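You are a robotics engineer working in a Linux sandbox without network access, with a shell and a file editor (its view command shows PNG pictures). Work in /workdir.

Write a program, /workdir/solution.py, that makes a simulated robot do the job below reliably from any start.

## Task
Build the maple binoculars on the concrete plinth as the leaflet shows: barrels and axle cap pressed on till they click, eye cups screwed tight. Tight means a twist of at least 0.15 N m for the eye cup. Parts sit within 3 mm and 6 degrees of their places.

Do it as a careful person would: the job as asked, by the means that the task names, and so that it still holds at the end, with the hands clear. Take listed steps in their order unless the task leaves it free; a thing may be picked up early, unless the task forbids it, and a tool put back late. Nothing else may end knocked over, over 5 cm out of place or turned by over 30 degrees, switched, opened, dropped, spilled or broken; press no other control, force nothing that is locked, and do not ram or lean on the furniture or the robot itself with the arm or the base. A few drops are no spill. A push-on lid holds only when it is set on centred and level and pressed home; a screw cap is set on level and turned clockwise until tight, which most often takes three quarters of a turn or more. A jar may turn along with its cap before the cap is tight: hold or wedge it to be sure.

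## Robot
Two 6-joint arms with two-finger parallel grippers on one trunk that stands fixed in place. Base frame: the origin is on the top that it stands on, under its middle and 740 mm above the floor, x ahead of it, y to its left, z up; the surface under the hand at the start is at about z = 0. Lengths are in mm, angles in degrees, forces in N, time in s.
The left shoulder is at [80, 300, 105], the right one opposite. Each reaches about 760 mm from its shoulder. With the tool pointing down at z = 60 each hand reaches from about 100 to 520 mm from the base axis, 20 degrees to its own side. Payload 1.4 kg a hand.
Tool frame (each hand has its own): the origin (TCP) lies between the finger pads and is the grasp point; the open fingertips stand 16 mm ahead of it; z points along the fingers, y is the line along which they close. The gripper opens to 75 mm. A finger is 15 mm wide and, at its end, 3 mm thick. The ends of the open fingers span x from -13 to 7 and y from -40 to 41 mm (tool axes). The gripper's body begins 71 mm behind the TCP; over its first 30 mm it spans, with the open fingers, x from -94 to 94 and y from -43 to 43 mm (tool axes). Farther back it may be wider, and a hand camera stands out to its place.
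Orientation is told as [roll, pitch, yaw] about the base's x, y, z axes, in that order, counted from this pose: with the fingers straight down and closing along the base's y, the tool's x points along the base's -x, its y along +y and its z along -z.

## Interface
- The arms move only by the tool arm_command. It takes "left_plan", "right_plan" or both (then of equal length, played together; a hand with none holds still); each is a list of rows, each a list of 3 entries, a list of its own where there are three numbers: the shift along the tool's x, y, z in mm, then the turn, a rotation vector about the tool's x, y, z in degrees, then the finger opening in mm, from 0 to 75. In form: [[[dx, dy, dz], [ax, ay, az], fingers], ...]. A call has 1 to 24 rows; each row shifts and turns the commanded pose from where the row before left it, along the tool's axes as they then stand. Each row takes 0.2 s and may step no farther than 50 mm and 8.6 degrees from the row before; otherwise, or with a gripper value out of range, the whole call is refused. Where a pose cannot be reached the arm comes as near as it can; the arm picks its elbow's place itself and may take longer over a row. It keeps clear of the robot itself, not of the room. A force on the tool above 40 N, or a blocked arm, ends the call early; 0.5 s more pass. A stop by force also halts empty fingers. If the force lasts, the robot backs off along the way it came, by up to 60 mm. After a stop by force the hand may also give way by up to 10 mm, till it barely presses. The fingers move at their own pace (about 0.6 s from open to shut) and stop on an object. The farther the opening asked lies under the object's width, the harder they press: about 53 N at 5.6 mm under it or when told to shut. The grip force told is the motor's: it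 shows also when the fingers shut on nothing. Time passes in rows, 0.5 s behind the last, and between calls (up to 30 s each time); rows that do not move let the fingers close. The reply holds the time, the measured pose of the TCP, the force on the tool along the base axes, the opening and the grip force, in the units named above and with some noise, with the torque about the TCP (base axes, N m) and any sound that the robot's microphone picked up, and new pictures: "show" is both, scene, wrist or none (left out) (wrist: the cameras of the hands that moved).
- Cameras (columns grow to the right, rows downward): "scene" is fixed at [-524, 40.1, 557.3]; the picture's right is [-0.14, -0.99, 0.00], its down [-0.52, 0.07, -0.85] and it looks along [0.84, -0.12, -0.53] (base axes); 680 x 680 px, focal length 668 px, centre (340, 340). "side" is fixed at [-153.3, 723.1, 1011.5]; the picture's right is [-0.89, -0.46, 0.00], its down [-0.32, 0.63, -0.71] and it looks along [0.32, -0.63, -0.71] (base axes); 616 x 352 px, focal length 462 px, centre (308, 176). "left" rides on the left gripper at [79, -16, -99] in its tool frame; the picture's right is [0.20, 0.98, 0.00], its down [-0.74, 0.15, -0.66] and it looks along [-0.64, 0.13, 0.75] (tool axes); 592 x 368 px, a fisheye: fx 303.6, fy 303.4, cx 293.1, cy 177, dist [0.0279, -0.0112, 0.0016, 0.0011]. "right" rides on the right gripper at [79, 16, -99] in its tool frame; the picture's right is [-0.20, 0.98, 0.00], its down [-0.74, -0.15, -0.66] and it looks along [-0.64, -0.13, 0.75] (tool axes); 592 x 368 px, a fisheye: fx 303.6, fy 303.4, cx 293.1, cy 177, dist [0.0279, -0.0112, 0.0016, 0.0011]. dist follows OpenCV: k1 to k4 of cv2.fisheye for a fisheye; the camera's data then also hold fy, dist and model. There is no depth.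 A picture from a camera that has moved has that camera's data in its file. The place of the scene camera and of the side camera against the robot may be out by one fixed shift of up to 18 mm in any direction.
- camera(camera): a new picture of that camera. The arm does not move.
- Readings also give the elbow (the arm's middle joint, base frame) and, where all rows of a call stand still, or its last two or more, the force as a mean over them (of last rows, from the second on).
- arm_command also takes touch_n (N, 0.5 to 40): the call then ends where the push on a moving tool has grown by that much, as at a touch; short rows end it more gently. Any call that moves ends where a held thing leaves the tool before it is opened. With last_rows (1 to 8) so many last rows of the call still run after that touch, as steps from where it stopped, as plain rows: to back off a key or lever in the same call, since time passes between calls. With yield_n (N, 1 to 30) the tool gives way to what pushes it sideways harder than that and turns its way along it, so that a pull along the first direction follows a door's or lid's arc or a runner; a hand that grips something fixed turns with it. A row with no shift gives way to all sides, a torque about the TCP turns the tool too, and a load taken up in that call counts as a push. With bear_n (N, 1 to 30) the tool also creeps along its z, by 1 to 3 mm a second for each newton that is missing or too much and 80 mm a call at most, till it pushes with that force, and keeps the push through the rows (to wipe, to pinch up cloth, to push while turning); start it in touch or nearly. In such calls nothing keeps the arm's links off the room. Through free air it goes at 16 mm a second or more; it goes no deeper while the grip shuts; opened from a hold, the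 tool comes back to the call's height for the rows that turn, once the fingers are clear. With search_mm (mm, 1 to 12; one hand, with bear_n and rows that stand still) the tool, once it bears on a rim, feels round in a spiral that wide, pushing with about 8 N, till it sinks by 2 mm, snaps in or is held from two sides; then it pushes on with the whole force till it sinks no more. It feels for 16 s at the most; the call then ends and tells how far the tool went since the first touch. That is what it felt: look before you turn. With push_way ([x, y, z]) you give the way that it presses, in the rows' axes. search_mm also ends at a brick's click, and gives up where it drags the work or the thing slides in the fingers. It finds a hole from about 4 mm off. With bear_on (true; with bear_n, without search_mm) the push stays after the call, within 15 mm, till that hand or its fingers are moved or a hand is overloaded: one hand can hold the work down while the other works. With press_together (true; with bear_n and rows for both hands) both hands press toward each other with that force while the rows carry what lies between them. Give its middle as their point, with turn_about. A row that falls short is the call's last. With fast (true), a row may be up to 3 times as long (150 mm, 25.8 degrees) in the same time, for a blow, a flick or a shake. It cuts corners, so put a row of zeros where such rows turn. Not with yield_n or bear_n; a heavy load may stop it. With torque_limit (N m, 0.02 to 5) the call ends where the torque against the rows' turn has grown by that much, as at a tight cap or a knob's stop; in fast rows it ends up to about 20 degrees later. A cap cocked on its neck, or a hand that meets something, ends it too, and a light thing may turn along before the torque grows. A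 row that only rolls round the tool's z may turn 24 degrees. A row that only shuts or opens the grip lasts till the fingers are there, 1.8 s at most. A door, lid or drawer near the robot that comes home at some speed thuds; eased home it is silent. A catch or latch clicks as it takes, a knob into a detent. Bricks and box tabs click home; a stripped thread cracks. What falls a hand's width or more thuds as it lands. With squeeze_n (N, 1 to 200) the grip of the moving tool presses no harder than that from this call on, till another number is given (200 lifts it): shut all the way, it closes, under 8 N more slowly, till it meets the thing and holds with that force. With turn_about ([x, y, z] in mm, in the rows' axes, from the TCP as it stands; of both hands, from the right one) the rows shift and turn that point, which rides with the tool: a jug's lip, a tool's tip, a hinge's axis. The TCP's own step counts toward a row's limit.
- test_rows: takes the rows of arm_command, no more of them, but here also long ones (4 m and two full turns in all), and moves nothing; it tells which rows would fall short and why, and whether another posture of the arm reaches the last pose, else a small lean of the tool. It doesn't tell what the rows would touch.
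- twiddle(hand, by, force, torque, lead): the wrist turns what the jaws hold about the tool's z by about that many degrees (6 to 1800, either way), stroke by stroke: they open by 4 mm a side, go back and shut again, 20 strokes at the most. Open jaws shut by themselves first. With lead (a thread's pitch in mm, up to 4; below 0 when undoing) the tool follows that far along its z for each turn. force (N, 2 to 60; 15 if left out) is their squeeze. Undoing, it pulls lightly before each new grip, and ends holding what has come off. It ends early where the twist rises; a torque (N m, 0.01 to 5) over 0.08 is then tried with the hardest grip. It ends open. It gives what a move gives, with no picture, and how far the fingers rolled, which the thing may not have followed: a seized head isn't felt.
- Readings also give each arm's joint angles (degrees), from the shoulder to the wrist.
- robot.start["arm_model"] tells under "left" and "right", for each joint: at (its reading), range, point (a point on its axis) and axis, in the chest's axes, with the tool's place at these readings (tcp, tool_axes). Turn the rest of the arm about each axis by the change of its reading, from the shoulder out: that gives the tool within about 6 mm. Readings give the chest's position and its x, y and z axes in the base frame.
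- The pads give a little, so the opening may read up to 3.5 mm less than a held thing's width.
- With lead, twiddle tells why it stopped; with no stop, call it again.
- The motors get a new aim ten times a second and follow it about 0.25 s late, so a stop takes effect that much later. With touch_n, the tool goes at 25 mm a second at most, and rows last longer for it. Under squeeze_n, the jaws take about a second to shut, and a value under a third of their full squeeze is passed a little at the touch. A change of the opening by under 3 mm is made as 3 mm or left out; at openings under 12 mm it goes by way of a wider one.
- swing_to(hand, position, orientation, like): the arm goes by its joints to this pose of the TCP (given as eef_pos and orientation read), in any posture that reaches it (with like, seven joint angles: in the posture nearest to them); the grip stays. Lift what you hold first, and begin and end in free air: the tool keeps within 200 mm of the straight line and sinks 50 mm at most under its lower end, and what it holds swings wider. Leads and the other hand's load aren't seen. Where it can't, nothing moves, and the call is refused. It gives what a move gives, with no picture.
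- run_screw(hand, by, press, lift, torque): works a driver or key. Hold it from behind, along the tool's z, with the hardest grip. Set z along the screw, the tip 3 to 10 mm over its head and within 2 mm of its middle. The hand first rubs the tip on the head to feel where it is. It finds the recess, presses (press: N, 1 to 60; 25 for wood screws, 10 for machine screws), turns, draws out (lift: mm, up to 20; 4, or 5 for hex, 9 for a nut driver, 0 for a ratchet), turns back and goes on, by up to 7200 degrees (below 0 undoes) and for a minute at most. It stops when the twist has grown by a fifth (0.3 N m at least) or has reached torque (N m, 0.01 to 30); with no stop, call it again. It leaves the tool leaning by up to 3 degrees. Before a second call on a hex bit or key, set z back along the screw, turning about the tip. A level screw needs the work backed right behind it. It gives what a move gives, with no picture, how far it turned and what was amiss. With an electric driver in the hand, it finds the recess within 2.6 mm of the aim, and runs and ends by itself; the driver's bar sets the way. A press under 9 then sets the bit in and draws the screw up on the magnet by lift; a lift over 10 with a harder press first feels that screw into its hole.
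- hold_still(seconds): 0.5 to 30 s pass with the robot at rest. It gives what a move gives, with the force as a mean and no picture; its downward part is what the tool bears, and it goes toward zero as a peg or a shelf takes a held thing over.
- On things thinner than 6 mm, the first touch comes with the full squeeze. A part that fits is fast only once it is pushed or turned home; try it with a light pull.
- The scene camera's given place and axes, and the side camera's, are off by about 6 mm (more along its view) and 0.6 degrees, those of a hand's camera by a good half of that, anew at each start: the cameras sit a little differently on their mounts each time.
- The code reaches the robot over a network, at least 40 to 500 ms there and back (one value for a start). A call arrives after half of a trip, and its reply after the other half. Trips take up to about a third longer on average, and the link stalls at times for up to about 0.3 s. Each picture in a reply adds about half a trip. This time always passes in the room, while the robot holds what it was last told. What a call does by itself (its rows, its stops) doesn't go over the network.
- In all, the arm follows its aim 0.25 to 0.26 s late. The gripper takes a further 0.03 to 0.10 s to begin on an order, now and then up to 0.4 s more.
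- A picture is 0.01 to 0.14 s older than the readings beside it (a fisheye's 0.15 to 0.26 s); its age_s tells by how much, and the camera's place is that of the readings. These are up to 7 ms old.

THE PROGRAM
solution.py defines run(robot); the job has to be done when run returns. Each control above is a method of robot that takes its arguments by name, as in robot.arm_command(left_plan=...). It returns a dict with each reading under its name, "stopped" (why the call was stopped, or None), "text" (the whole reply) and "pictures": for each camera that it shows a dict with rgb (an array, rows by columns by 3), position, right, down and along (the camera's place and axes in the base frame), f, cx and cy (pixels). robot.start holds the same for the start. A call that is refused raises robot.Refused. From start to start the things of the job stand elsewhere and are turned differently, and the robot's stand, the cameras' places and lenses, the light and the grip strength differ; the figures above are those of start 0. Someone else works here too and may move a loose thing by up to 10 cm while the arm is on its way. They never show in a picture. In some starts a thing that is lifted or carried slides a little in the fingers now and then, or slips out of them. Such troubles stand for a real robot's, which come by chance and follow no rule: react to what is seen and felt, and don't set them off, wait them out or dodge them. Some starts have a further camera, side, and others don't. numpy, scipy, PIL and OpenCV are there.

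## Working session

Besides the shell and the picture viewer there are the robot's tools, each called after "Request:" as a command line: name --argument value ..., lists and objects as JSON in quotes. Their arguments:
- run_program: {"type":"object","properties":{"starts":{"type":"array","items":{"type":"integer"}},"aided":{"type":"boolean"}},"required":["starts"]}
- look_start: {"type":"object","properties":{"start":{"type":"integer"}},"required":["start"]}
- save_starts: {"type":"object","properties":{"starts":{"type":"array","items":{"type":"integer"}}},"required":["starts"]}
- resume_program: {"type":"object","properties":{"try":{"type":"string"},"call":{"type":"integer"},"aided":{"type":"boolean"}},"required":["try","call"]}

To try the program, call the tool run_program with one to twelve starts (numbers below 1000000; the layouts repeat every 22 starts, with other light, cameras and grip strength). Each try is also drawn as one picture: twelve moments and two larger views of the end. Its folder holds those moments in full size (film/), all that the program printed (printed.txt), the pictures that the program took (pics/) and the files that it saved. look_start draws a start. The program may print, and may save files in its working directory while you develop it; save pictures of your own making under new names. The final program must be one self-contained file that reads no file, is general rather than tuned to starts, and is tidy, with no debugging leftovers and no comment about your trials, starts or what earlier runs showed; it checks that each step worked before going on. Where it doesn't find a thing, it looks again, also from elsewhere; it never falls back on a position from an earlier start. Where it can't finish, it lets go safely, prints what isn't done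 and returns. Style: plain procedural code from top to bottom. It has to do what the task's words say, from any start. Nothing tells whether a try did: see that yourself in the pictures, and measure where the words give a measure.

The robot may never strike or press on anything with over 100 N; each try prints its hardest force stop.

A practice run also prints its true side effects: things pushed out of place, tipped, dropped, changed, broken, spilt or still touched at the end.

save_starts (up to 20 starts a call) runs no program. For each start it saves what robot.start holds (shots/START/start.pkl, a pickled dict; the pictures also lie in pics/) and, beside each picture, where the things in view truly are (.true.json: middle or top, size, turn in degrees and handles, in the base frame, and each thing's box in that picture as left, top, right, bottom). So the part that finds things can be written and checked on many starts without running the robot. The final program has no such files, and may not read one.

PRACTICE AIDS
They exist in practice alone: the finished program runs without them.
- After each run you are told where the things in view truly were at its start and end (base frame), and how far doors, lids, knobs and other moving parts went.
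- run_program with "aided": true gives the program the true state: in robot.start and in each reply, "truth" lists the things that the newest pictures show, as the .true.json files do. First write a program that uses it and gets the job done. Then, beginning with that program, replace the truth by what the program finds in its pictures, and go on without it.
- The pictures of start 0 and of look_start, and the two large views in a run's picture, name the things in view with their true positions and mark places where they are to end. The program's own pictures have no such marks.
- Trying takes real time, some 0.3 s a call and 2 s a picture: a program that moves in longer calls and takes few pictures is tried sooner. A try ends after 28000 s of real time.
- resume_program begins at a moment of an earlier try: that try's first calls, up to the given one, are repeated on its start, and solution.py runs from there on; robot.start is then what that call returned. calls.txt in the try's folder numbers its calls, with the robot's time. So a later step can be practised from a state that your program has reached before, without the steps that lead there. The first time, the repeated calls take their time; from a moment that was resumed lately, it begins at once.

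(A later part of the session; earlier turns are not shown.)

```bash
cd /workdir; cat src/4_find.py src/5_move.py
```

```text
# ---------------------------------------------------------------- finding parts

def named(name):
    return [part for part in job.parts if part.name == name]


def lacking():
    return [name for name in SHAPES if len(named(name)) < (2 if name in PAIRED else 1)]


def add_part(name, pose):
    number = min(set(range(MOST_PARTS)) - {part.number for part in job.parts})
    part = Record(name=name, form=SHAPES[name], pose=pose, number=number, holder=None, built=False,
                  slot=slice(2 * ERRORS + 6 * number, 2 * ERRORS + 6 * number + 6))
    job.parts.append(part)
    level = 0.15 if slant(pose) < 1 else 1.0
    reset_doubt(part, [40, 40, level, level, level, 10])
    return part


def known(part):
    return any(other is part for other in job.parts)


def forget(part):
    if known(part):
        job.parts[:] = [other for other in job.parts if other is not part]
        set_doubt(part.slot, np.zeros(6))


def rests(name):
    """The poses in which a part is looked for, each with the period of its turn about the vertical."""
    form = SHAPES[name]
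    found = [(np.eye(4), form.period)]
    if form.lying and (name == "barrel" or name in job.dropped):
        found.append((shift(z=form.lying[1]) @ turn(1, form.lying[0]), 360))
    return found


def guesses(view, blob, name, blind):
    """The poses of a kind of part that cover a patch of colour best, each with its overlap."""
    form = SHAPES[name]
    rows, columns = np.nonzero(blob)
    centre, to_camera, found = np.array([columns.mean(), rows.mean()]), inv(view.pose), []
    for rest, period in rests(name):
        middle = apply(rest, np.vstack(form.body)).mean(0)
        aim = on_level(view, centre, middle[2])
        if norm(aim - view.pose[:3, 3]) > 30 * form.size:
            continue
        for yaw in range(0, max(period, 1), 12):
            pose = shift(*aim[:2]) @ turn(2, yaw) @ shift(*-middle[:2]) @ rest
            mask = silhouette(view, form.body, to_camera @ pose)
            moments = cv2.moments(mask & ~blind, True)
            if not 0.5 < moments["m00"] / len(rows) < 2:
                continue
            pose[:3, 3] += aim - on_level(view, np.array([moments["m10"], moments["m01"]]) / moments["m00"], middle[2])
            mask = silhouette(view, form.body, to_camera @ pose)
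            whole, mask = cv2.countNonZero(mask), mask & ~blind
            if cv2.countNonZero(mask) > 0.6 * whole:
                found.append((cv2.countNonZero(mask & blob) / cv2.countNonZero(mask | blob), name, pose))
    return sorted(found, key=lambda guess: -guess[0])[:3]


def band_round(mask):
    return cv2.dilate(mask, np.ones((13, 13))) > cv2.dilate(mask, np.ones((7, 7)))


def table_round(view, mask, blind):
    """The share of bare table in a band round a mask."""
    around = band_round(mask) & (blind == 0)
    return np.mean(view.colours[around] == COLOUR_INDEX["table"]) if around.any() else 0


WARM = ("maple", "walnut", "red")


def warm_colour(view, blob):
    """Tells the warm colours apart by a whole patch, since glare makes single pixels look alike."""
    table = view.tone[band_round(blob) & (view.colours == COLOUR_INDEX["table"])]
    light = np.log(view.tone[blob > 0] / np.median(table, 0))
    red, green = np.percentile([light[:, 0] - light[:, 1], light[:, 1]], 75, axis=1)
    return "red" if red > 0.78 else "walnut" if red - 0.3 * green > 0.43 else "maple"


def identify(view, patch, blind, wanted):
    """The wanted part that a patch of colour plainly shows, with its pose and fit; or None."""
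    kinds = [name for name, form in SHAPES.items() if form.colour == patch.colour]
    if patch.area < 60 or not set(kinds) & set(wanted):
        return None
    found = [guess for name in kinds for guess in guesses(view, patch.blob, name, blind) if guess[0] > 0.6]
    if not any(name in wanted for _, name, _ in found):
        return None
    scored = []
    for overlap, name, pose in found:
        part = add_part(name, pose)
        fit = try_part(view, part, farthest=3)
        forget(part)
        if fit and fit.share > 0.55:
            scored.append(Record(score=overlap + fit.share, name=name, pose=pose, fit=fit))
    best = max(scored, key=lambda entry: entry.score, default=None)
    if not best or best.score < max([1.35] + [entry.score + 0.12 for entry in scored if entry.name != best.name]):
        return None
    on_table = table_round(view, silhouette(view, SHAPES[best.name].body, best.fit.pose), blind) > 0.55
    plain = patch.whole > 0.93 or len(kinds) == 1 or best.fit.length > 150 and best.fit.share > 0.8
    return best if on_table and plain and best.name in wanted else None


def patches(view, wanted):
    """The patches of colour that stand alone on the table and may be wanted parts, and where nothing can be told."""
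    blind = view.hand.copy()
    for thing in job.parts + job.leaflet:
        if in_picture(view, thing):
            blind |= cv2.dilate(silhouette(view, thing.form.hulls, seen_pose(view, thing)), np.ones((5, 5)))
    beside_blind, found = cv2.dilate(blind, np.ones((3, 3))), []
    for colours in sorted({WARM if SHAPES[name].colour in WARM else (SHAPES[name].colour,) for name in wanted}):
        mask = np.isin(view.colours, [COLOUR_INDEX[colour] for colour in colours]).astype(np.uint8) & ~blind
        mask = cv2.morphologyEx(mask, cv2.MORPH_OPEN, np.ones((3, 3)))
        for contour in cv2.findContours(mask, cv2.RETR_EXTERNAL, cv2.CHAIN_APPROX_NONE)[0]:
            rim, blob = contour[:, 0], cv2.drawContours(np.zeros_like(blind), [contour], 0, 1, -1)
            if within(view, rim, 1).mean() > 0.6 and table_round(view, blob, blind) > 0.4:
                found.append(Record(area=cv2.countNonZero(blob), blob=blob, pixel=rim.mean(0),
                                    colour=warm_colour(view, blob) if colours is WARM else colours[0],
                                    whole=np.mean(within(view, rim, 1) & (sample(beside_blind, rim) == 0))))
    return sorted(found, key=lambda patch: -patch.area), blind


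def reconsider(view, part, share):
    """Forgets a part that fits badly if it is plainly gone, or if its patch plainly shows something else."""
    pose, doubt = seen_pose(view, part), job.doubt.copy()
    near = norm(pose[:3, 3]) < 20 * part.form.size
    gone = job.surveyed and near and part.number not in view.seen and colour_share(view, part, pose, "table") > 0.6
    forget(part)
    if gone:
        return
    mask = silhouette(view, part.form.body, pose)
    found, blind = patches(view, [part.name])
    patch = next((patch for patch in found if (mask & patch.blob).sum() > 0.2 * patch.area), None)
    guess = patch and identify(view, patch, blind, SHAPES)
    if not guess or guess.fit.share < share + 0.15:
        job.parts.append(part)
        job.doubt = doubt
    elif guess.name in lacking():
        use_fit(view, add_part(guess.name, guess.pose), guess.fit)


def read_view(view):
    """Learns all that a hand's picture shows of the known parts, and adds the lacking ones that it shows."""
    for part, share in absorb(view):
        reconsider(view, part, share)
    if lacking():
        found, blind = patches(view, lacking())
        for patch in found:
            guess = identify(view, patch, blind, lacking())
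            if guess:
                use_fit(view, add_part(guess.name, guess.pose), guess.fit)


# ---------------------------------------------------------------- keeping clear

BOARD_WIDTH, BOARD_LENGTH, BOARD_LEAN = 422, 303, 30
BOARD = shape("grey", [solid(0, BOARD_LENGTH + 4, 1, x=(0, 30), y=BOARD_WIDTH / 2)])
STAND = shape("grey", [solid(0, 60, 1, x=(40, 192), y=BOARD_WIDTH / 2), solid(60, 200, 1, x=(120, 192), y=BOARD_WIDTH / 2)])
POST = shape("grey", [solid(0, 40, 54), solid(40, 90, 44)])
POLE = shape("grey", [solid(0, 600, 30)])
ARM_BASE = shape("grey", [solid(0, 6, 5, x=(-45, 45), y=100), solid(6, 150, 50)])
KEEP_OUT = [solid(0, 60, 55, y=72), solid(60, 85, 44, y=72), solid(85, 165, 68)]  # the robot goes no nearer to an arm's base
OWN_CIRCLE = 300  # no wall stands this near to an arm's base
TALLEST_PART = 78
ROOM = 14  # kept round the hand and what it carries on their way


def fixture(form, pose):
    return Record(form=form, pose=pose, holder=None, built=True)


def held_by(arm):
    return next((part for part in job.parts if part.holder is arm), None)


def arm_balls(arm, joints, opening, laden=True):
    """Centres, radii, and the number of those that go with the hand, for an array of postures."""
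    poses = chain(true_base(arm), joints)
    hand = arm.balls[:, :4] + np.outer(arm.balls[:, 4], [0, opening / 2, 0, 0])
    part = held_by(arm)
    if part and laden:
        hand = np.vstack([hand, np.c_[apply(mount(arm) @ part.pose, part.form.balls[:, :3]), part.form.balls[:, 3]]])
    groups = [(6, hand)] + list(LINK_BALLS.items())
    return (np.concatenate([apply(poses[:, link], balls[:, :3]) for link, balls in groups], 1),
            np.concatenate([balls[:, 3] for _, balls in groups]), len(hand))


def clearance(arm, joints, opening, ignore=(), laden=True):
    """For each posture, the least room between the arm and all else; 40 stands for plenty."""
    centres, radii, in_hand = arm_balls(arm, joints, opening, laden)
    room = np.minimum(centres[..., 2] - radii + np.where(radii < 6, 8, 0), 40)
    to_wall = (job.walls[:, 2] - centres[..., :2] @ job.walls[:, :2].T).min(-1)
    room = np.minimum(room, np.maximum(to_wall, OWN_CIRCLE - norm(centres[..., :2] - arm.base[:2, 3], axis=-1)) - radii)
    own = centres[:, :in_hand, None] - centres[:, None, in_hand:in_hand + len(LINK_BALLS[1]):2]
    room[:, :in_hand] = np.minimum(room[:, :in_hand], norm(own, axis=-1).min(-1) - radii[:in_hand] - 45)
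    as_read = arm_balls(arm, joints - arm.error[ZERO], opening, False)
    bare = as_read[0][:, :as_read[2]] - arm.error[:3]
    allowed = np.min([distance_to(KEEP_OUT, bare - each.base[:3, 3]) for each in job.arms.values()]
                     + [distance_to(POST.layers, bare) - 8], 0)
    room[:, :as_read[2]] = np.minimum(room[:, :as_read[2]], allowed - radii[:as_read[2]])
    squares = (centres ** 2).sum(-1)
    for thing in job.parts + job.fixtures + job.leaflet + job.planned:
        if thing.holder or any(thing is other for other in ignore):
            continue
        middle = apply(thing.pose, thing.form.middle)
        near = squares - 2 * centres @ middle + middle @ middle < (thing.form.size + radii + 30) ** 2
        if thing.form is ARM_BASE and norm(thing.pose[:3, 3] - arm.base[:3, 3]) < 1:
            near[:, in_hand:] = False
        if near.any():
            distance = distance_to(thing.form.layers, apply(inv(thing.pose), centres[near]))
            radius = radii[np.nonzero(near)[1]]
            room[near] = np.minimum(room[near], distance - radius - (0 if thing.built else np.minimum(radius / 2, 5)))
    other = other_arm(arm)
    far, far_radii, _ = arm_balls(other, other.rest[None], 75, False)
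    far, far_radii, big = far[0, far_radii > 3], far_radii[far_radii > 3], radii > 3
    apart = np.sqrt(np.abs(squares[:, big, None] - 2 * centres[:, big] @ far.T + (far ** 2).sum(1))) - far_radii
    room[:, big] = np.minimum(room[:, big], apart.min(-1) - radii[big] - 40)
    return room.min(1)


def lowest(arm, joints):
    """For each posture, the height of the lowest point of the hand and what it carries."""
    centres, radii, in_hand = arm_balls(arm, joints, 75)
    return (centres[:, :in_hand, 2] - radii[:in_hand]).min(1)


def other_arm(arm):
    return next(other for other in job.arms.values() if other is not arm)


STRIDE = np.array([3.5, 3.5, 3.5, 6, 6, 7.5])  # degrees of each joint for a row


def between(start, end, pace=1.0):
    """The postures from start (left out) to end, at most pace strides apart."""
    count = int(np.abs((end - start) / STRIDE).max() / pace) + 1
    return np.linspace(start, end, count + 1)[1:]


def route(arm, start, goal, opening):
    """Postures that lead from start to goal without touching anything, above the loose parts where the ends allow."""
    at_ends = clearance(arm, np.array([start, goal]), opening)
    floor = min(TALLEST_PART + 5, lowest(arm, np.array([start, goal])).min() - 5)

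    def clear(a, b):
        for pace in (2, 0.35):
            path = between(a, b, pace)
            off_ends = [np.abs((path - end) / STRIDE).max(1) for end in (start, goal)]
            need = np.min([np.full(len(path), ROOM)] + [room - 2 + off for room, off in zip(at_ends, off_ends)], 0)
            if lowest(arm, path).min() < floor or (clearance(arm, path, opening) < need).any():
                return False
        return True

    if clear(start, goal):
        return [goal]
    leaving, arriving = [], []
    for scatter in (1, 2, 4, 7):
        share = job.random.uniform(-0.1, 1.1, (150, 1)).clip(0, 1)
        stops = start + share * (goal - start) + scatter * (
            job.random.normal(size=(150, 6)) * [3, 5, 5, 6, 5, 8] + [0, -5, 0, 0, 0, 0])
        stops = stops[(slack(arm, stops) > 4) & (lowest(arm, stops) > floor)]
        stops = stops[clearance(arm, stops, opening) > ROOM + 5] if len(stops) else stops
        for stop in sorted(stops, key=lambda s: norm((s - start) / STRIDE) + norm((s - goal) / STRIDE))[:25]:
            from_start, to_goal = clear(start, stop), clear(stop, goal)
            if from_start and to_goal:
                return [stop, goal]
            leaving += [stop] * from_start
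            arriving += [stop] * to_goal
        pairs = sorted(itertools.product(leaving, arriving), key=lambda pair: norm((pair[0] - pair[1]) / STRIDE))
        for first, second in pairs[:25]:
            if clear(first, second):
                return [first, second, goal]
    raise Trouble(f"the {arm.name} arm finds no free way")


# ---------------------------------------------------------------- moving

# A command has to lead a joint: by its friction, by more of that for each N m of load, and by its sag for each N m.
RUB, DRAG, SAG = range(3)
LEAD_MEAN = np.array([[0.6, 0.5, 0.5, 1.25, 1.15, 0.9], [0, 0.14, 0.14, 0, 0, 0], [0, -0.04, -0.04, -0.15, 0, 0]])
LEAD_SPREAD = np.array([[0.1, 0.1, 0.1, 0.2, 0.2, 0.15], [0, 0.02, 0.02, 0, 0, 0], [0, 0.02, 0.02, 0.15, 0.15, 0]])

# A joint cannot be led by less than a few tenths of a degree. A short pulse beyond KICK moves it by smaller steps.
KICK = np.array([0.95, 1.0, 1.0, 1.7, 1.6, 1.2])
KICK_YIELD = 0.45  # degrees of movement for each degree of pulse
KICK_SCATTER = np.array([0.5, 0.5, 0.5, 0.25, 0.17, 0.17])  # as a share of the step
JOINTS = np.arange(6)
DRIFT_ROWS = 30  # after so many rows their sum may no longer be the commanded pose


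def take_readings(reply):
    """Follows the joint readings, less the give of the links. Pictures set them more finely."""
    for arm in job.arms.values():
        arm.angles = list(reply[arm.name + "_joint angles"])
        angles = np.delete(arm.angles, 2) - [0, 0, 0, 0, 90, 0]
        angles[[0, 4, 5]] *= -np.sign(arm.base[1, 3])
        arm.strain = np.zeros(6) if arm.aim is None else arm.aim - angles
        arm.read = arm.read + (angles - GIVE * arm.strain) - arm.told
        arm.told, arm.width = angles - GIVE * arm.strain, reply[arm.name + "_gripper_width"]
    job.heard += str(reply.get("heard") or "")
    return reply


def anchor(arm):
    """Rows count from the commanded pose, which is unknown after a stop and drifts on long ways. This sets it anew."""
    aim = rest_aim(arm, posture(arm))
    pose = chain(arm.base, aim)[6]
    level = pose @ DOWN
    angles = [np.arctan2(level[2, 1], level[2, 2]), -np.arcsin(level[2, 0]), np.arctan2(level[1, 0], level[0, 0])]
    try:
        reply = job.robot.swing_to(hand=arm.name, position=pose[:3, 3].tolist(),
                                   orientation=(np.array(angles) / DEG).tolist(), like=arm.angles)
    except job.robot.Refused:
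        if arm.aim is None:
            arm.aim, arm.sent, arm.rows = aim, pose, DRIFT_ROWS + 1
        return
    arm.aim, arm.sent, arm.rows = aim, pose, 0
    take_readings(reply)


def command(arm, aims, opening=None, **options):
    """Plays commanded joint angles as rows, then sets a new opening. Where it ends early, arm.aim is None.

    The rows are rounded as the robot rounds them, so that their sum stays its commanded pose.
    """
    if arm.aim is None:
        anchor(arm)
    aims, rows = list(np.clip(aims, LOWEST + 0.2, HIGHEST - 0.2)), []
    for start, end in zip([arm.aim] + aims, aims):
        step = gap(arm.sent, chain(arm.base, end)[6])
        count = int(max(norm(step[:3]) / 44, norm(step[3:]) / 8)) + 1
        for pose in chain(arm.base, np.linspace(start, end, count + 1)[1:])[:, 6]:
            step = inv(arm.sent) @ pose
            rows.append([step[:3, 3].round(1).tolist(), rotvec(step).round(2).tolist(), arm.opening])
            arm.sent = arm.sent @ nudge(np.eye(4), np.ravel(rows[-1][:2]))
    if opening is not None:
        arm.opening = float(np.clip(opening, 0, 75))
        rows.append([[0, 0, 0], [0, 0, 0], arm.opening])
    arm.rows += len(rows)
    for first in range(0, len(rows), 24):
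        arm.aim = None
        reply = job.robot.arm_command(**{arm.name + "_plan": rows[first:first + 24]}, **options)
        if reply["stopped"] or any("out of reach" in key for key in reply):
            break
        arm.aim = aims[-1]
    return take_readings(reply)


def rest_aim(arm, joints):
    """The command under which the joints stand unstrained in this true posture."""
    return joints - joint_error(arm, joints - arm.error[ZERO]) + arm.lead[SAG] * loads(joints)


def friction(arm, joints):
    """How far a command has to lead each joint to keep it moving."""
    return arm.lead[RUB] + arm.lead[DRAG] * np.abs(loads(joints))


def leading(arm, path):
    """The commands that lead the joints through true postures, and the way that each joint went last."""
    before, way, aims = posture(arm), np.zeros(6), []
    for point in path:
        moving = np.abs(point - before) > 0.02
        way, before = np.where(moving, np.sign(point - before), way), np.where(moving, point, before)
        aims.append(rest_aim(arm, before) + way * friction(arm, before))
    return aims, way


def drive(arm, path, **options):
    """Moves through true postures and eases off at the end."""
    aims, way = leading(arm, path)
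    command(arm, aims + aims[-1:] * 2 + [rest_aim(arm, path[-1])], **options)
    return way


def learn_lead(arm, way, miss):
    """A Kalman update of the arm's leads, from how far the joints that went this way have fallen short."""
    load = loads(arm.read)
    rates = np.hstack([np.diag(way), np.diag(way * np.abs(load)), np.diag(np.abs(way) * load)])
    doubt = arm.lead_doubt + np.diag(LEAD_SPREAD.ravel() ** 2) / 200
    gain = doubt @ rates.T @ inv(rates @ doubt @ rates.T + 0.3 ** 2 * np.eye(6))
    arm.lead += (gain @ np.clip(miss, -0.8, 0.8)).reshape(3, 6)
    arm.lead_doubt = doubt - gain @ rates @ doubt


def free_move(arm, path):
    """A move that meets nothing, and so shows how far the joints lag."""
    if arm.rows > DRIFT_ROWS:
        anchor(arm)
    start = posture(arm)
    way = drive(arm, path)
    if arm.aim is None:
        raise Trouble(f"the {arm.name} arm was stopped on its way")
    learn_lead(arm, way * (way * (path[-1] - start) > 1), path[-1] - posture(arm))


def travel(arm, goal):
    path, start = [], posture(arm)
    for stop in route(arm, start, goal, max(arm.width, 0 if held_by(arm) else arm.opening)):
        ease = np.linspace(0, 1, int(1.3 * len(between(start, stop))) + 2)[1:, None]
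        path += list(start + (stop - start) * (1 - np.cos(np.pi * ease)) / 2)
        start = stop
    free_move(arm, path)


def glide(arm, joints, point, goal, pace):
    """Postures, pace mm apart, that take a point of the hand (a pose in the tool's axes) straight to a goal.

    Where a joint is at its limit, the hand leans instead.
    """
    base, weights, path = true_base(arm), np.array([1, 1, 1, 0.7, 0.7, 0.7]), []
    low, high = LOWEST + 1.7 + arm.error[ZERO], HIGHEST - 1.7 + arm.error[ZERO]
    start = chain(base, joints)[6] @ point
    step = gap(start, goal)
    for share in np.linspace(0, 1, int(max(norm(step[:3]), 2 * norm(step[3:])) / pace) + 2)[1:]:
        for _ in range(4):
            poses = chain(base, joints)
            now = poses[6] @ point
            miss = gap(now, nudge(start, share * step)) * weights
            rates = jacobian(poses, now[:3, 3]) * weights[:, None]
            for _ in range(2):
                change = np.linalg.solve(rates.T @ rates + 0.05 * np.eye(6), rates.T @ miss)
                rates = rates * ~(((joints >= high) & (change > 0)) | ((joints <= low) & (change < 0)))
            joints = np.clip(joints + np.clip(change, -5, 5), low, high)
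        path.append(joints)


def inch(arm, change):
    """A small step of some joints."""
    read, start, way = arm.read, posture(arm), np.sign(change)
    end = rest_aim(arm, start + change)
    if np.abs(change).max() > 0.8:
        drive(arm, [start + change * (np.abs(change) > 0.4)])
        return
    rows = (way > 0).astype(int), JOINTS
    pulse = way * (arm.kick[rows] + arm.lead[DRAG] * np.abs(loads(start))) + change / KICK_YIELD
    command(arm, [rest_aim(arm, start) + pulse, end, end])
    arm.read = np.where((way == 0) & (np.abs(arm.read - read) < 0.15), read, arm.read)
    short = np.clip(way * (start + change - posture(arm)), -0.3, 0.3)
    arm.kick[rows] = np.clip(arm.kick[rows] + 0.4 * short / KICK_YIELD, KICK - 0.6, KICK + 0.6)


JOINT_SETS = grid(*[(0, 1)] * 6)[1:]


def amend(arm, now, goal, weights):
    """Inches a pose that goes with the hand towards its goal, by the set of joints that promises most."""
    if arm.rows > DRIFT_ROWS:
        anchor(arm)
    miss = weights @ gap(now, goal)
    rates = weights @ jacobian(chain(true_base(arm), posture(arm)), now[:3, 3])
    used = rates * JOINT_SETS[:, None]
    changes = np.linalg.solve(used.transpose(0, 2, 1) @ used + 0.1 * np.eye(6), (miss @ used)[..., None])[..., 0]
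    scatter = (0.06 * JOINT_SETS + KICK_SCATTER * np.minimum(np.abs(changes), 0.6)) * norm(rates, axis=0)
    beyond = slack(arm, posture(arm) + changes) < min(1.7, slack(arm, posture(arm)) - 0.01)
    caution = 0.7 if norm(miss) < 2.5 else 0.2
    inch(arm, changes[np.argmin(norm(miss - changes @ rates.T, axis=1) ** 2 + caution * norm(scatter, axis=1) ** 2 + 100 * beyond)])


def settle(arm, point, goal, weights, tries=10):
    """Inches a point of the hand (a pose in the tool's axes) to its goal. Gives the weighted miss that is left."""
    for attempt in range(tries + 1):
        now = tool_pose(arm) @ point
        miss = norm(weights @ gap(now, goal))
        if miss < 1 + 0.025 * attempt ** 2 or attempt == tries:
            return miss
        amend(arm, now, goal, weights)


def relax(arm):
    command(arm, [rest_aim(arm, posture(arm))] * 2)


def set_fingers(arm, opening):
    command(arm, [rest_aim(arm, posture(arm))], opening)


def look(arm, searching=False):
    """Takes a picture with the hand's camera. It corrects the known parts' poses and, when searching, the list of parts."""
    view = new_view(job.robot.camera(camera=arm.name)["pictures"][arm.name], arm.name)
    arm.read = view.read
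    if searching:
        read_view(view)
    else:
        absorb(view)
    return view
```

```bash
cd /workdir; cat src/6_survey.py src/7_hand.py
```

```text
# ---------------------------------------------------------------- the table

CELL = 8
CELL_AXES = np.arange(-300, 1100, CELL), np.arange(-1000, 900, CELL)
CELLS = grid(*CELL_AXES, [0])
MAP_SHAPE = tuple(len(axis) for axis in CELL_AXES)


def cell_colours(view, z=0):
    """The colour that each cell of the table shows at the height z (-1 if it is not in view), and its pixel."""
    pixels = project(view, apply(inv(view.pose), CELLS + z * UP))
    open_to = within(view, pixels, 2) & (sample(view.hand, pixels) == 0)
    return np.where(open_to, sample(view.colours, pixels).astype(int), -1), pixels


def bare_cells(view):
    colours, pixels = cell_colours(view)
    plain = cv2.erode((view.colours == COLOUR_INDEX["table"]).astype(np.uint8), np.ones((3, 3)))
    return (colours >= 0) & (sample(plain, pixels) > 0) & (norm(CELLS - view.pose[:3, 3], axis=1) < 4 * view.pose[2, 3])


def map_table(views):
    """Outlines the table top. Its sides that face away from the robot count as walls."""
    bare = np.any([bare_cells(view) for view in views], 0).reshape(MAP_SHAPE).astype(np.uint8)
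    _, labels, sizes, _ = cv2.connectedComponentsWithStats(cv2.morphologyEx(bare, cv2.MORPH_OPEN, np.ones((4, 4))))
    cells = CELLS[((labels > 0) & (sizes[labels, 4] > 0.1 * sizes[1:, 4].max())).ravel(), :2]
    sides = ConvexHull(cells).equations
    job.inland = -(CELLS[:, :2] @ sides[:, :2].T + sides[:, 2]).max(1)
    job.walls = sides[sides[:, 0] > -0.3] * [1, 1, -1] - [0, 0, 5]


def board_pose(x, y, yaw):
    return shift(x, y) @ turn(2, yaw) @ turn(1, BOARD_LEAN)


def find_leaflet(views):
    """Places the leaflet's board where the pictures show white on it and bare table round its foot."""
    def evidence(z):
        white, bare = np.zeros((2, len(CELLS)), np.float32)
        for view in views:
            colours, pixels = cell_colours(view, z)
            bright = np.log(sample(view.tone[..., 1], pixels)) > view.light + 0.25
            white += (colours > 0) & (colours <= COLOUR_INDEX["concrete"]) & bright
            bare += colours == COLOUR_INDEX["table"]
        return (np.minimum(white, 3) / 3 - 3 * np.minimum(bare, 2) / 2).reshape(MAP_SHAPE), np.minimum(bare, 1).reshape(MAP_SHAPE)

    across = np.linspace(-0.48, 0.48, 13) * BOARD_WIDTH
    probes = [(evidence(z)[0], grid([z * np.tan(BOARD_LEAN * DEG) + 4], across)) for z in (10, 60, 120, 190, 250)]
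    around = np.vstack([grid([-8, -24], across), grid([10, 40], np.array([-1, 1]) * (BOARD_WIDTH / 2 + 12))])
    probes.append((evidence(0)[1], around))
    best = (-np.inf, None)
    for yaw in np.arange(-80, 80, 1.5):
        score = np.zeros(MAP_SHAPE, np.float32)
        for image, points in probes:
            for step in np.round(points @ turn(2, yaw)[:2, :2].T / CELL).astype(int):
                score += np.roll(image, -step, (0, 1))
        score = np.where(job.inland > 0, score.ravel(), -np.inf)
        if score.max() > best[0]:
            best = (score.max(), (*CELLS[score.argmax(), :2], yaw))
    x, y, yaw = best[1]
    job.leaflet = [fixture(BOARD, board_pose(x, y, yaw)), fixture(STAND, shift(x, y) @ turn(2, yaw))]


def free_room(ignore=None):
    """How far each cell of the table top lies from its edge and from all that stands on it."""
    room, top = job.inland.copy(), job.inland > 0
    for thing in job.parts + job.fixtures + job.leaflet:
        if not thing.holder and thing is not ignore:
            for z in (5, 25):
                room[top] = np.minimum(room[top], distance_to(thing.form.layers, apply(inv(thing.pose), CELLS[top] + z * UP)))
    return room


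def label_sign(views):
    """How plainly the pictures show the red label on the plinth's -y side (above 0) or on its +y side."""
    plinth, total = named("plinth")[0], 0
    for view, side in itertools.product(views, (-1, 1)):
        place_camera(view)
        pose, redness = seen_pose(view, plinth), []
        for along in (np.arange(-18, 19, 4), np.r_[-70:-39:6, 40:71:6]):
            points = grid(along, [side * 45.4], (13, 16, 19))
            pixels = project(view, apply(pose, points[in_sight(view, plinth, pose, points)]))
            if len(pixels) > 12:
                tone = sample(view.tone, pixels)
                redness.append(np.percentile(np.log(tone[:, 0] / tone[:, 1]), 60))
        eye = inv(pose)[:3, 3]
        if len(redness) == 2 and side * unit(eye)[1] > 0.3:
            total -= side * np.clip((redness[0] - redness[1] - 0.1) / 0.1, -1, 2) * min(1, 300 / norm(eye))
    return total


# ---------------------------------------------------------------- looking round

def outlook(arm, azimuth, radius, z, tilt, aside=0, roll=0):
    """Postures with the hand at a place round the arm's base. Angles count towards the robot's middle."""
    inward = -np.sign(arm.base[1, 3])
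    hand = turn(1, -np.asarray(tilt)) @ DOWN @ turn(0, inward * np.asarray(aside)) @ turn(2, inward * np.asarray(roll))
    hand[..., 0, 3], hand[..., 2, 3] = radius, z
    return solve(np.eye(4), turn(2, inward * np.asarray(azimuth)) @ hand)


def park(arm):
    """Draws the arm back over its own base."""
    rests = outlook(arm, np.array([0, -20, -40, 20]), 150, 165, 5)
    arm.rest = rests[np.argmax(np.minimum(clearance(arm, rests, 75), 25))]
    if np.abs(arm.rest - posture(arm)).max() > 3:
        travel(arm, arm.rest)


def draw_back(arm):
    """The first move, when nothing is known of the room: straight back towards the base."""
    arm.rest = np.r_[posture(arm)[0], outlook(arm, 0, 150, 165, 5)[1:]]
    free_move(arm, between(posture(arm), arm.rest))


def look_round(arm):
    """Pictures from close to the arm's base, turned every way so that its errors show."""
    views = []
    for place in ((25, 175, 160, 5, 0, 0), (40, 190, 190, 20, 10, 15), (60, 165, 150, 0, 0, -15),
                  (80, 200, 200, 25, -10, 10), (50, 215, 230, 35, 15, 40), (30, 160, 150, 0, -20, -35),
                  (5, 140, 135, -10, 0, 0), (-10, 210, 220, 30, 0, -25), (-40, 170, 170, 10, 15, 20)):
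        goal = outlook(arm, *place)
        if slack(arm, goal) > 2 and clearance(arm, goal[None], 75)[0] > ROOM and lowest(arm, goal[None])[0] > TALLEST_PART + 10:
            travel(arm, goal)
            views.append(look(arm, searching=True))
    park(arm)
    return views


def study(views):
    """Makes a new map of the parts from these pictures. Gives the length of the edges that agree with it."""
    for part in list(job.parts):
        forget(part)
    for view in views + views:
        read_view(view)
    return sum(fit.length for view in views for fit in view.seen.values())


def calibrate(arm, views):
    """Learns an arm's errors on a map of its own. The first picture sways the outcome, so several are tried."""
    outcomes = []
    for first in range(3):
        arm.error = ERROR_MEAN.copy()
        set_doubt(arm.slot, ERROR_SPREAD)
        outcomes.append((study(views[first:] + views[:first]), arm.error, job.doubt[arm.slot, arm.slot].copy()))
    for part in list(job.parts):
        forget(part)
    _, arm.error, doubt = max(outcomes, key=lambda outcome: outcome[0])
    job.doubt[arm.slot, arm.slot] = 3 * doubt


def survey():
    """Learns each arm's errors, then makes one map from all the pictures."""
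    views = []
    for arm in job.arms.values():
        draw_back(arm)
    for arm in job.arms.values():
        own = look_round(arm)
        calibrate(arm, own)
        views += own
    study(views)
    fixed = [new_view(picture, name) for name, picture in job.robot.start["pictures"].items() if name not in job.arms]
    map_table(views + fixed)
    find_leaflet(views)
    job.surveyed = True
    search(views + fixed)
    if "plinth" in lacking():
        raise Trouble("the plinth is not to be found")
    face_label(views)


def face_label(views):
    """Turns the plinth's axes so that the label is on its -y side, with more pictures if need be."""
    plinth = named("plinth")[0]
    for x, y in ((0, 90), (0, -90), (60, 60), (-60, -60), (60, -60), (-60, 60)):
        if abs(label_sign(views)) > 1.5:
            break
        views = views + look_over(np.exp(-norm(CELLS - apply(plinth.pose, np.array([x, y, 0])), axis=1) / 15))
    if abs(label_sign(views)) < 0.5:
        raise Trouble("the plinth's label is not to be seen")
    plinth.pose = plinth.pose @ turn(2, 0 if label_sign(views) > 0 else 180)


def best_outlooks(weights):
    """Arms and free postures from which a picture shows most of the weighted cells well, the best first."""
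    chosen = job.random.choice(len(CELLS), 200, p=weights / weights.sum())
    found = []
    for arm in job.arms.values():
        places = grid(np.arange(-75, 110, 15), np.arange(130, 660, 55), (125, 170, 230), (-15, 5, 25, 45), (0,), (-45, 0, 45))
        goals = outlook(arm, *places.T)
        goals = goals[slack(arm, goals) > 4]
        tools = tool_pose(arm, goals)
        gain = well_seen(arm.view, apply(inv(tools @ mount(arm)), CELLS[chosen])).sum(1)
        gain *= tools[:, 1, 3] * np.sign(arm.base[1, 3]) > -60
        gain /= 1 + np.abs((goals - posture(arm)) / STRIDE).max(1) / 60 + 0.5 * (arm is not job.working)
        order = np.argsort(-gain)[:400]
        order = order[(clearance(arm, goals[order], 75) > 25) & (lowest(arm, goals[order]) > TALLEST_PART + 15)][:4]
        found += [(gain[i], arm, goals[i]) for i in order]
    return [entry[1:] for entry in sorted(found, key=lambda entry: -entry[0])]


def look_over(weights):
    """Takes a picture of the weighted cells. Gives a list of that view, or an empty one if no arm gets there."""
    for arm, goal in best_outlooks(weights):
        try:
            take_over(arm)
            arm.opening = 75.0
            travel(arm, goal)
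        except Trouble:
            continue
        return [look(arm, searching=True)]
    return []


def well_seen(view, seen):
    """How good a picture gives of points in the camera's axes, from 0 to 1."""
    pixels = project(view, seen)
    open_to = within(view, pixels, 25) & (sample(cv2.dilate(view.hand, np.ones((31, 31))), pixels) == 0)
    return open_to * np.clip((400 - norm(seen, axis=-1)) / 150, 0, 1)


def hints(view):
    """How strongly each cell is suggested by a patch of about the size and colour of a lacking part."""
    strength = np.zeros(len(CELLS))
    for patch in patches(view, lacking())[0]:
        spot = on_level(view, patch.pixel, 8)
        size = np.sqrt(patch.area / np.pi) * norm(spot - view.pose[:3, 3]) / view.focal[0]
        if any(SHAPES[name].colour == patch.colour and 0.35 < size / SHAPES[name].size < 1.3 for name in lacking()):
            strength += np.exp(-(norm(CELLS - spot, axis=1) / 25) ** 2)
    return strength


def search(views, near=None, tries=25):
    """Looks where the pictures hint at a part or have not shown bare table, till no part is lacking."""
    interest = np.ones(len(CELLS)) if near is None else 0.01 + np.exp(-(norm(CELLS[:, :2] - near[:2], axis=1) / 120) ** 2)
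    interest *= np.min([norm(CELLS - arm.base[:3, 3], axis=1) for arm in job.arms.values()], 0) < 760
    hinted = [(view, hints(view)) for view in views if lacking()]
    for view in views:
        interest *= np.where(bare_cells(view), 0.05 if view.arm else 0.3, 1)
    for _ in range(tries):
        if not lacking():
            return
        weights = (interest + 30 * sum(strength for _, strength in hinted)) * (free_room() > 15)
        known = lacking()
        for view in look_over(weights):
            left = np.where(bare_cells(view), 0.03, 1 - 0.7 * well_seen(view, apply(inv(view.pose), CELLS)))
            interest *= left
            hinted = [(old, strength * left * (lacking() == known or hints(old) > 0.01)) for old, strength in hinted]
            hinted.append((view, 0.3 * left * hints(view)))


def take_over(arm):
    """Gets the other arm out of the way of this one."""
    if job.working is not arm:
        park(other_arm(arm))
    job.working = arm


# ---------------------------------------------------------------- ways to hold a part

ALL_ROUND = np.arange(0, 360, 15)
TILTS = (-42, -36, -30, -24, -12, 0, 10, 17, 25, 35, 40, 44, 49, 55, 60)


def site(width, tips, x=0, yaws=ALL_ROUND, cost=0):
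    """A place to grip an upright part: its width there, the fingertips' height, and the ways the hand may face."""
    return Record(width=width, tips=tips, x=x, yaws=yaws, cost=cost)


SITES = {
    "lens hood": [site(56, 13)],
    "lens": [site(41, 6.5)],
    "barrel": [site(15.8, 55)],
    "bridge": [site(42, 2, yaws=(0, 180)), site(6.6, 35, cost=4)],
    "prism housing": [site(48, 10, yaws=(0, 180)), site(6.6, 38, x=20, cost=4)],
    "yoke": [site(30.2, 2, x=x, yaws=(0, 180), cost=abs(x) / 8) for x in (0, -14, 14, -29, 29)],
    "focus ring": [site(26.4, 2.5)],
    "dioptre ring": [site(26.4, 2.5)],
    "axle cap": [site(16.2, 3)],
    "long eyepiece": [site(24.2, 8)],
    "short eyepiece": [site(24.2, 3)],
    "eye cup": [site(31, 8)],
}


def lies(pose):
    return slant(pose) > 45


def lying_pose(form, x, y, yaw):
    return shift(x, y, form.lying[1]) @ turn(2, yaw) @ turn(1, form.lying[0])


def site_tools(place, yaws, tilts):
    """Tool poses, in the part's axes, with the lowest corner of the fingertips at the site's height."""
    tools = shift(place.x) @ pointing(yaws, tilts) @ inv(PINCH)
    tools[..., 2, 3] += place.tips + 6 * np.cos(tilts * DEG) + 6.3 * np.abs(np.sin(tilts * DEG))
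    return tools


def grips(part, pose):
    """The ways to grip a part that rests at this pose, in groups of one width: tool poses in the part's axes."""
    if lies(pose):
        rolls, yaws, tilts = grid((-30, -15, 0, 15, 30), (0, 180), np.arange(-40, 63, 6)).T
        z = 16 if part.name == "barrel" else part.form.height / 2
        level = inv(pose) @ shift(*apply(pose, z * UP)) @ turn(2, heading(pose[:, 2]))
        width = -2 * side_distance(next(layer for layer in part.form.layers if layer.z1 > z), z * UP)
        return [Record(tools=turn(2, rolls) @ level @ pointing(yaws, tilts) @ inv(PINCH), width=width,
                       tilts=tilts, cost=(rolls / 20) ** 2)]
    groups = []
    for place in SITES[part.name]:
        yaws, tilts = grid(place.yaws, TILTS).T
        groups.append(Record(tools=site_tools(place, yaws, tilts), width=place.width, tilts=tilts,
                             cost=place.cost + ((tilts - 10) / 20) ** 2))
    return groups


def wide(width):
    return min(width + 18, 75)


def away(tools):
    """The direction in which the hand comes and goes."""
    return unit(UP - tools[..., :3, 2])


def hand_cost(arm, tools, opening, rise=0, ignore=()):
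    """How awkward it is for the hand to stand at these poses, to leave them, and to come down on them by rise.

    At the top of the rise it may lean by a few degrees.
    """
    poses = np.stack([tools] * 4)
    poses[1:, :, 2, 3] += np.array([3, 3, 3 + rise])[:, None]
    poses[2, :, :3, 3] += 20 * away(tools)
    joints = solve(true_base(arm), poses)
    margins, room = slack(arm, joints), np.zeros(len(tools))
    margin = (margins + np.array([0, 0, 4, 4])[:, None]).min(0)
    for stage in joints[1:4 if rise else 3]:
        fine = np.flatnonzero((margin > 2) & (room >= 0))
        if len(fine):
            clear = clearance(arm, stage[fine], opening, ignore, laden=False)
            room[fine] = np.where(clear < 3, -1, np.maximum(room[fine], 20 / np.maximum(clear, 3)))
    return np.where((margin > 2) & (room >= 0), room + 25 / np.maximum(margin, 2), np.inf)


def holds(part, pose, ignore=()):
    """The grips by which the arms can take a part from this pose, each with its cost."""
    found = []
    for arm, group in itertools.product(job.arms.values(), grips(part, pose)):
        tools = pose @ group.tools
        cost = group.cost + hand_cost(arm, tools, wide(group.width), ignore=[part, *ignore])
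        for tool in job.failed_grips:
            cost += 8 * np.exp(-norm((tools - tool)[:, :3] * [2, 2, 2, 0.03], axis=(1, 2)))
        order = [i for i in np.argsort(cost) if np.isfinite(cost[i])]
        if not part.form.period and not lies(pose):
            order = list({group.tilts[i]: i for i in order[::-1]}.values())
        if order:
            found.append(Record(arm=arm, tools=group.tools[order], cost=cost[order], width=group.width))
    return found


def cheapest(options):
    return min((option for option in options if option), key=lambda option: option.cost, default=None)


def best_grip(part, ways, goals, rise=0, ignore=()):
    """Of these ways to take a part, the easiest that also takes it to one of the goals; or None."""
    options = []
    for way in ways:
        tools = (goals[:, None] @ way.tools).reshape(-1, 4, 4)
        cost = hand_cost(way.arm, tools, way.width + 10, rise, [part, *ignore]).reshape(len(goals), -1) + way.cost
        cost += np.array([(slant(goal) / 15) ** 2 * (not lies(goal)) for goal in goals])[:, None]
        goal, tool = np.unravel_index(cost.argmin(), cost.shape)
        if np.isfinite(cost.min()):
            options.append(Record(part=part, arm=way.arm, tool=way.tools[tool], width=way.width, goal=goals[goal],
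                                  cost=cost.min() + (way.arm is not job.working)))
    return cheapest(options)


# ---------------------------------------------------------------- taking and leaving

def in_hand(part):
    """A held part's pose in the tool's axes."""
    return mount(part.holder) @ part.pose


def lead_point(arm):
    """The point of the hand that matters: the held part's origin, or the pinch of the fingers."""
    return in_hand(held_by(arm)) if held_by(arm) else PINCH


def straight(arm, goal, pace=4):
    """The postures that take the hand's lead point straight to a pose."""
    return glide(arm, posture(arm), lead_point(arm), goal, pace)


def way_off(arm, joints, ignore=()):
    """Postures that lead from these joints into free air, or as far as there is room."""
    tool = tool_pose(arm, joints)
    direction = UP if held_by(arm) else away(tool)
    path = glide(arm, joints, lead_point(arm), shift(*120 * direction) @ tool @ lead_point(arm), 10.1)
    room = clearance(arm, np.vstack([joints, path]), arm.opening, ignore, laden=False)
    free = (clearance(arm, path, arm.opening) > ROOM + 6) & (lowest(arm, path) > TALLEST_PART + 10)
    cramped = room[2:] < min(room[:2].min() - 1, 8)
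    return path[:np.argmax(np.r_[free[:-1] | cramped, True]) + 1]


def way_to(arm, goal, ignore=()):
    """Postures that take the hand's lead point from free air to just short of a pose."""
    joints = solve(true_base(arm), goal @ inv(lead_point(arm)))
    if slack(arm, joints) < -8:
        raise Trouble(f"the {arm.name} arm does not reach")
    return way_off(arm, glide(arm, joints, lead_point(arm), goal, 10)[-1], ignore)[::-1]


def leave(arm):
    """Takes the hand from where it has worked into free air."""
    free_move(arm, way_off(arm, posture(arm)))


def sight(arm, part, within_mm=12, close=False):
    """Looks at a part, which has to be where it is thought to be. From close by, its edges have to show."""
    before = part.pose
    job.last_place = before[:3, 3]
    view = look(arm, searching=True)
    if not known(part) or part.number not in view.seen and (
            close or colour_share(view, part, seen_pose(view, part), "table") > 0.15):
        forget(part)
        raise Trouble(f"the {part.name} is not where it was")
    if norm(gap(before, part.pose)[:3]) > within_mm:
        raise Trouble(f"the {part.name} has moved")


def weighing(axes, tolerances):
    """Weights for a miss, from tolerances along and about these axes."""
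    return block_diag(axes[:3, :3].T, axes[:3, :3].T) / np.array(tolerances, float)[:, None]


def surround(grip):
    """Brings the open fingers round a part."""
    arm, part = grip.arm, grip.part
    tool = part.pose @ grip.tool
    drive(arm, straight(arm, shift(z=1.5) @ tool @ PINCH))
    if settle(arm, PINCH, tool @ PINCH, weighing(turn(2, heading(tool[:, 1])), [1.5, 1.2, 0.9, 1.5, 1.2, 2])) > 4:
        raise Trouble(f"the hand does not get round the {part.name}")


def pick(grip):
    """Grips a part, measures how it sits in the hand, and lifts it."""
    arm, part = grip.arm, grip.part
    job.last_grip, part.taken_from = part.pose @ grip.tool, part.pose
    take_over(arm)
    arm.opening = wide(grip.width)
    travel(arm, way_to(arm, part.pose @ grip.tool @ PINCH, [part])[0])
    sight(arm, part)
    free_move(arm, way_to(arm, part.pose @ grip.tool @ PINCH, [part]))
    sight(arm, part, close=True)
    surround(grip)
    set_fingers(arm, 0)
    if not grip.width - 5 < arm.width < grip.width + 2:
        add_doubt(part, [5, 5, 0, 0, 0, 10])
        set_fingers(arm, wide(grip.width))
        raise Trouble(f"the grip on the {part.name} has failed")
    arm.opening = max(grip.width - 10, 0)
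    tool = tool_pose(arm)
    part.pose = shift(*tool[:2, 1] * (tool[:3, 1] @ (tool - part.pose @ grip.tool)[:3, 3])) @ part.pose
    add_doubt(part, [1, 1, 0.1, 0.7, 0.7, 3])
    view = look(arm)
    by_state = seen_by_state(view, part)
    doubt = by_state @ job.doubt @ by_state.T
    part.pose, part.holder, part.width, part.planned = seen_pose(view, part), arm, arm.width, grip.goal @ grip.tool
    set_doubt(part.slot, np.zeros(6))
    job.doubt[part.slot, part.slot] = doubt
    leave(arm)


def feel_hold(arm):
    """Makes sure that the part is still in the hand."""
    part = held_by(arm)
    if arm.width < part.width - 3:
        job.dropped.add(part.name)
        job.last_place = world_pose(part)[:3, 3]
        forget(part)
        raise Trouble(f"the {part.name} has slipped out")


def check_hold(arm):
    feel_hold(arm)
    look(arm)


def let_go(arm, pose, spreads):
    """Opens the hand. The part is expected to come to rest at this pose."""
    feel_hold(arm)
    part = held_by(arm)
    part.pose, part.holder = pose, None
    reset_doubt(part, spreads)
    set_fingers(arm, part.width + 12)


def touch_down(part, pose):
    """The pose lowered or raised till the part touches the table."""
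    return shift(z=-apply(pose, part.form.skin)[:, 2].min()) @ pose


def put_down(arm):
    """Sets the held part on the table as planned. A part that leans a little rights itself."""
    part = held_by(arm)

    def lowered():
        return touch_down(part, part.planned @ in_hand(part))

    travel(arm, way_to(arm, lowered())[0])
    check_hold(arm)
    free_move(arm, way_to(arm, lowered()))
    check_hold(arm)
    for _ in range(3):
        height = apply(world_pose(part), part.form.skin)[:, 2].min()
        if height > 0.7:
            drive(arm, straight(arm, shift(z=-height - 2) @ world_pose(part)))
    pose = world_pose(part)
    if lies(pose):
        rest = lying_pose(part.form, *pose[:2, 3], heading(pose[:, 2]))
    else:
        rest = shift(*pose[:2, 3]) @ turn(2, heading(pose[:, 0]))
    scatter = 3 + abs(slant(pose) - slant(rest)) / 3
    let_go(arm, rest, [scatter, scatter, 0.15, 0.15, 0.15, scatter])
    leave(arm)
    sight(arm, part, 30)
```

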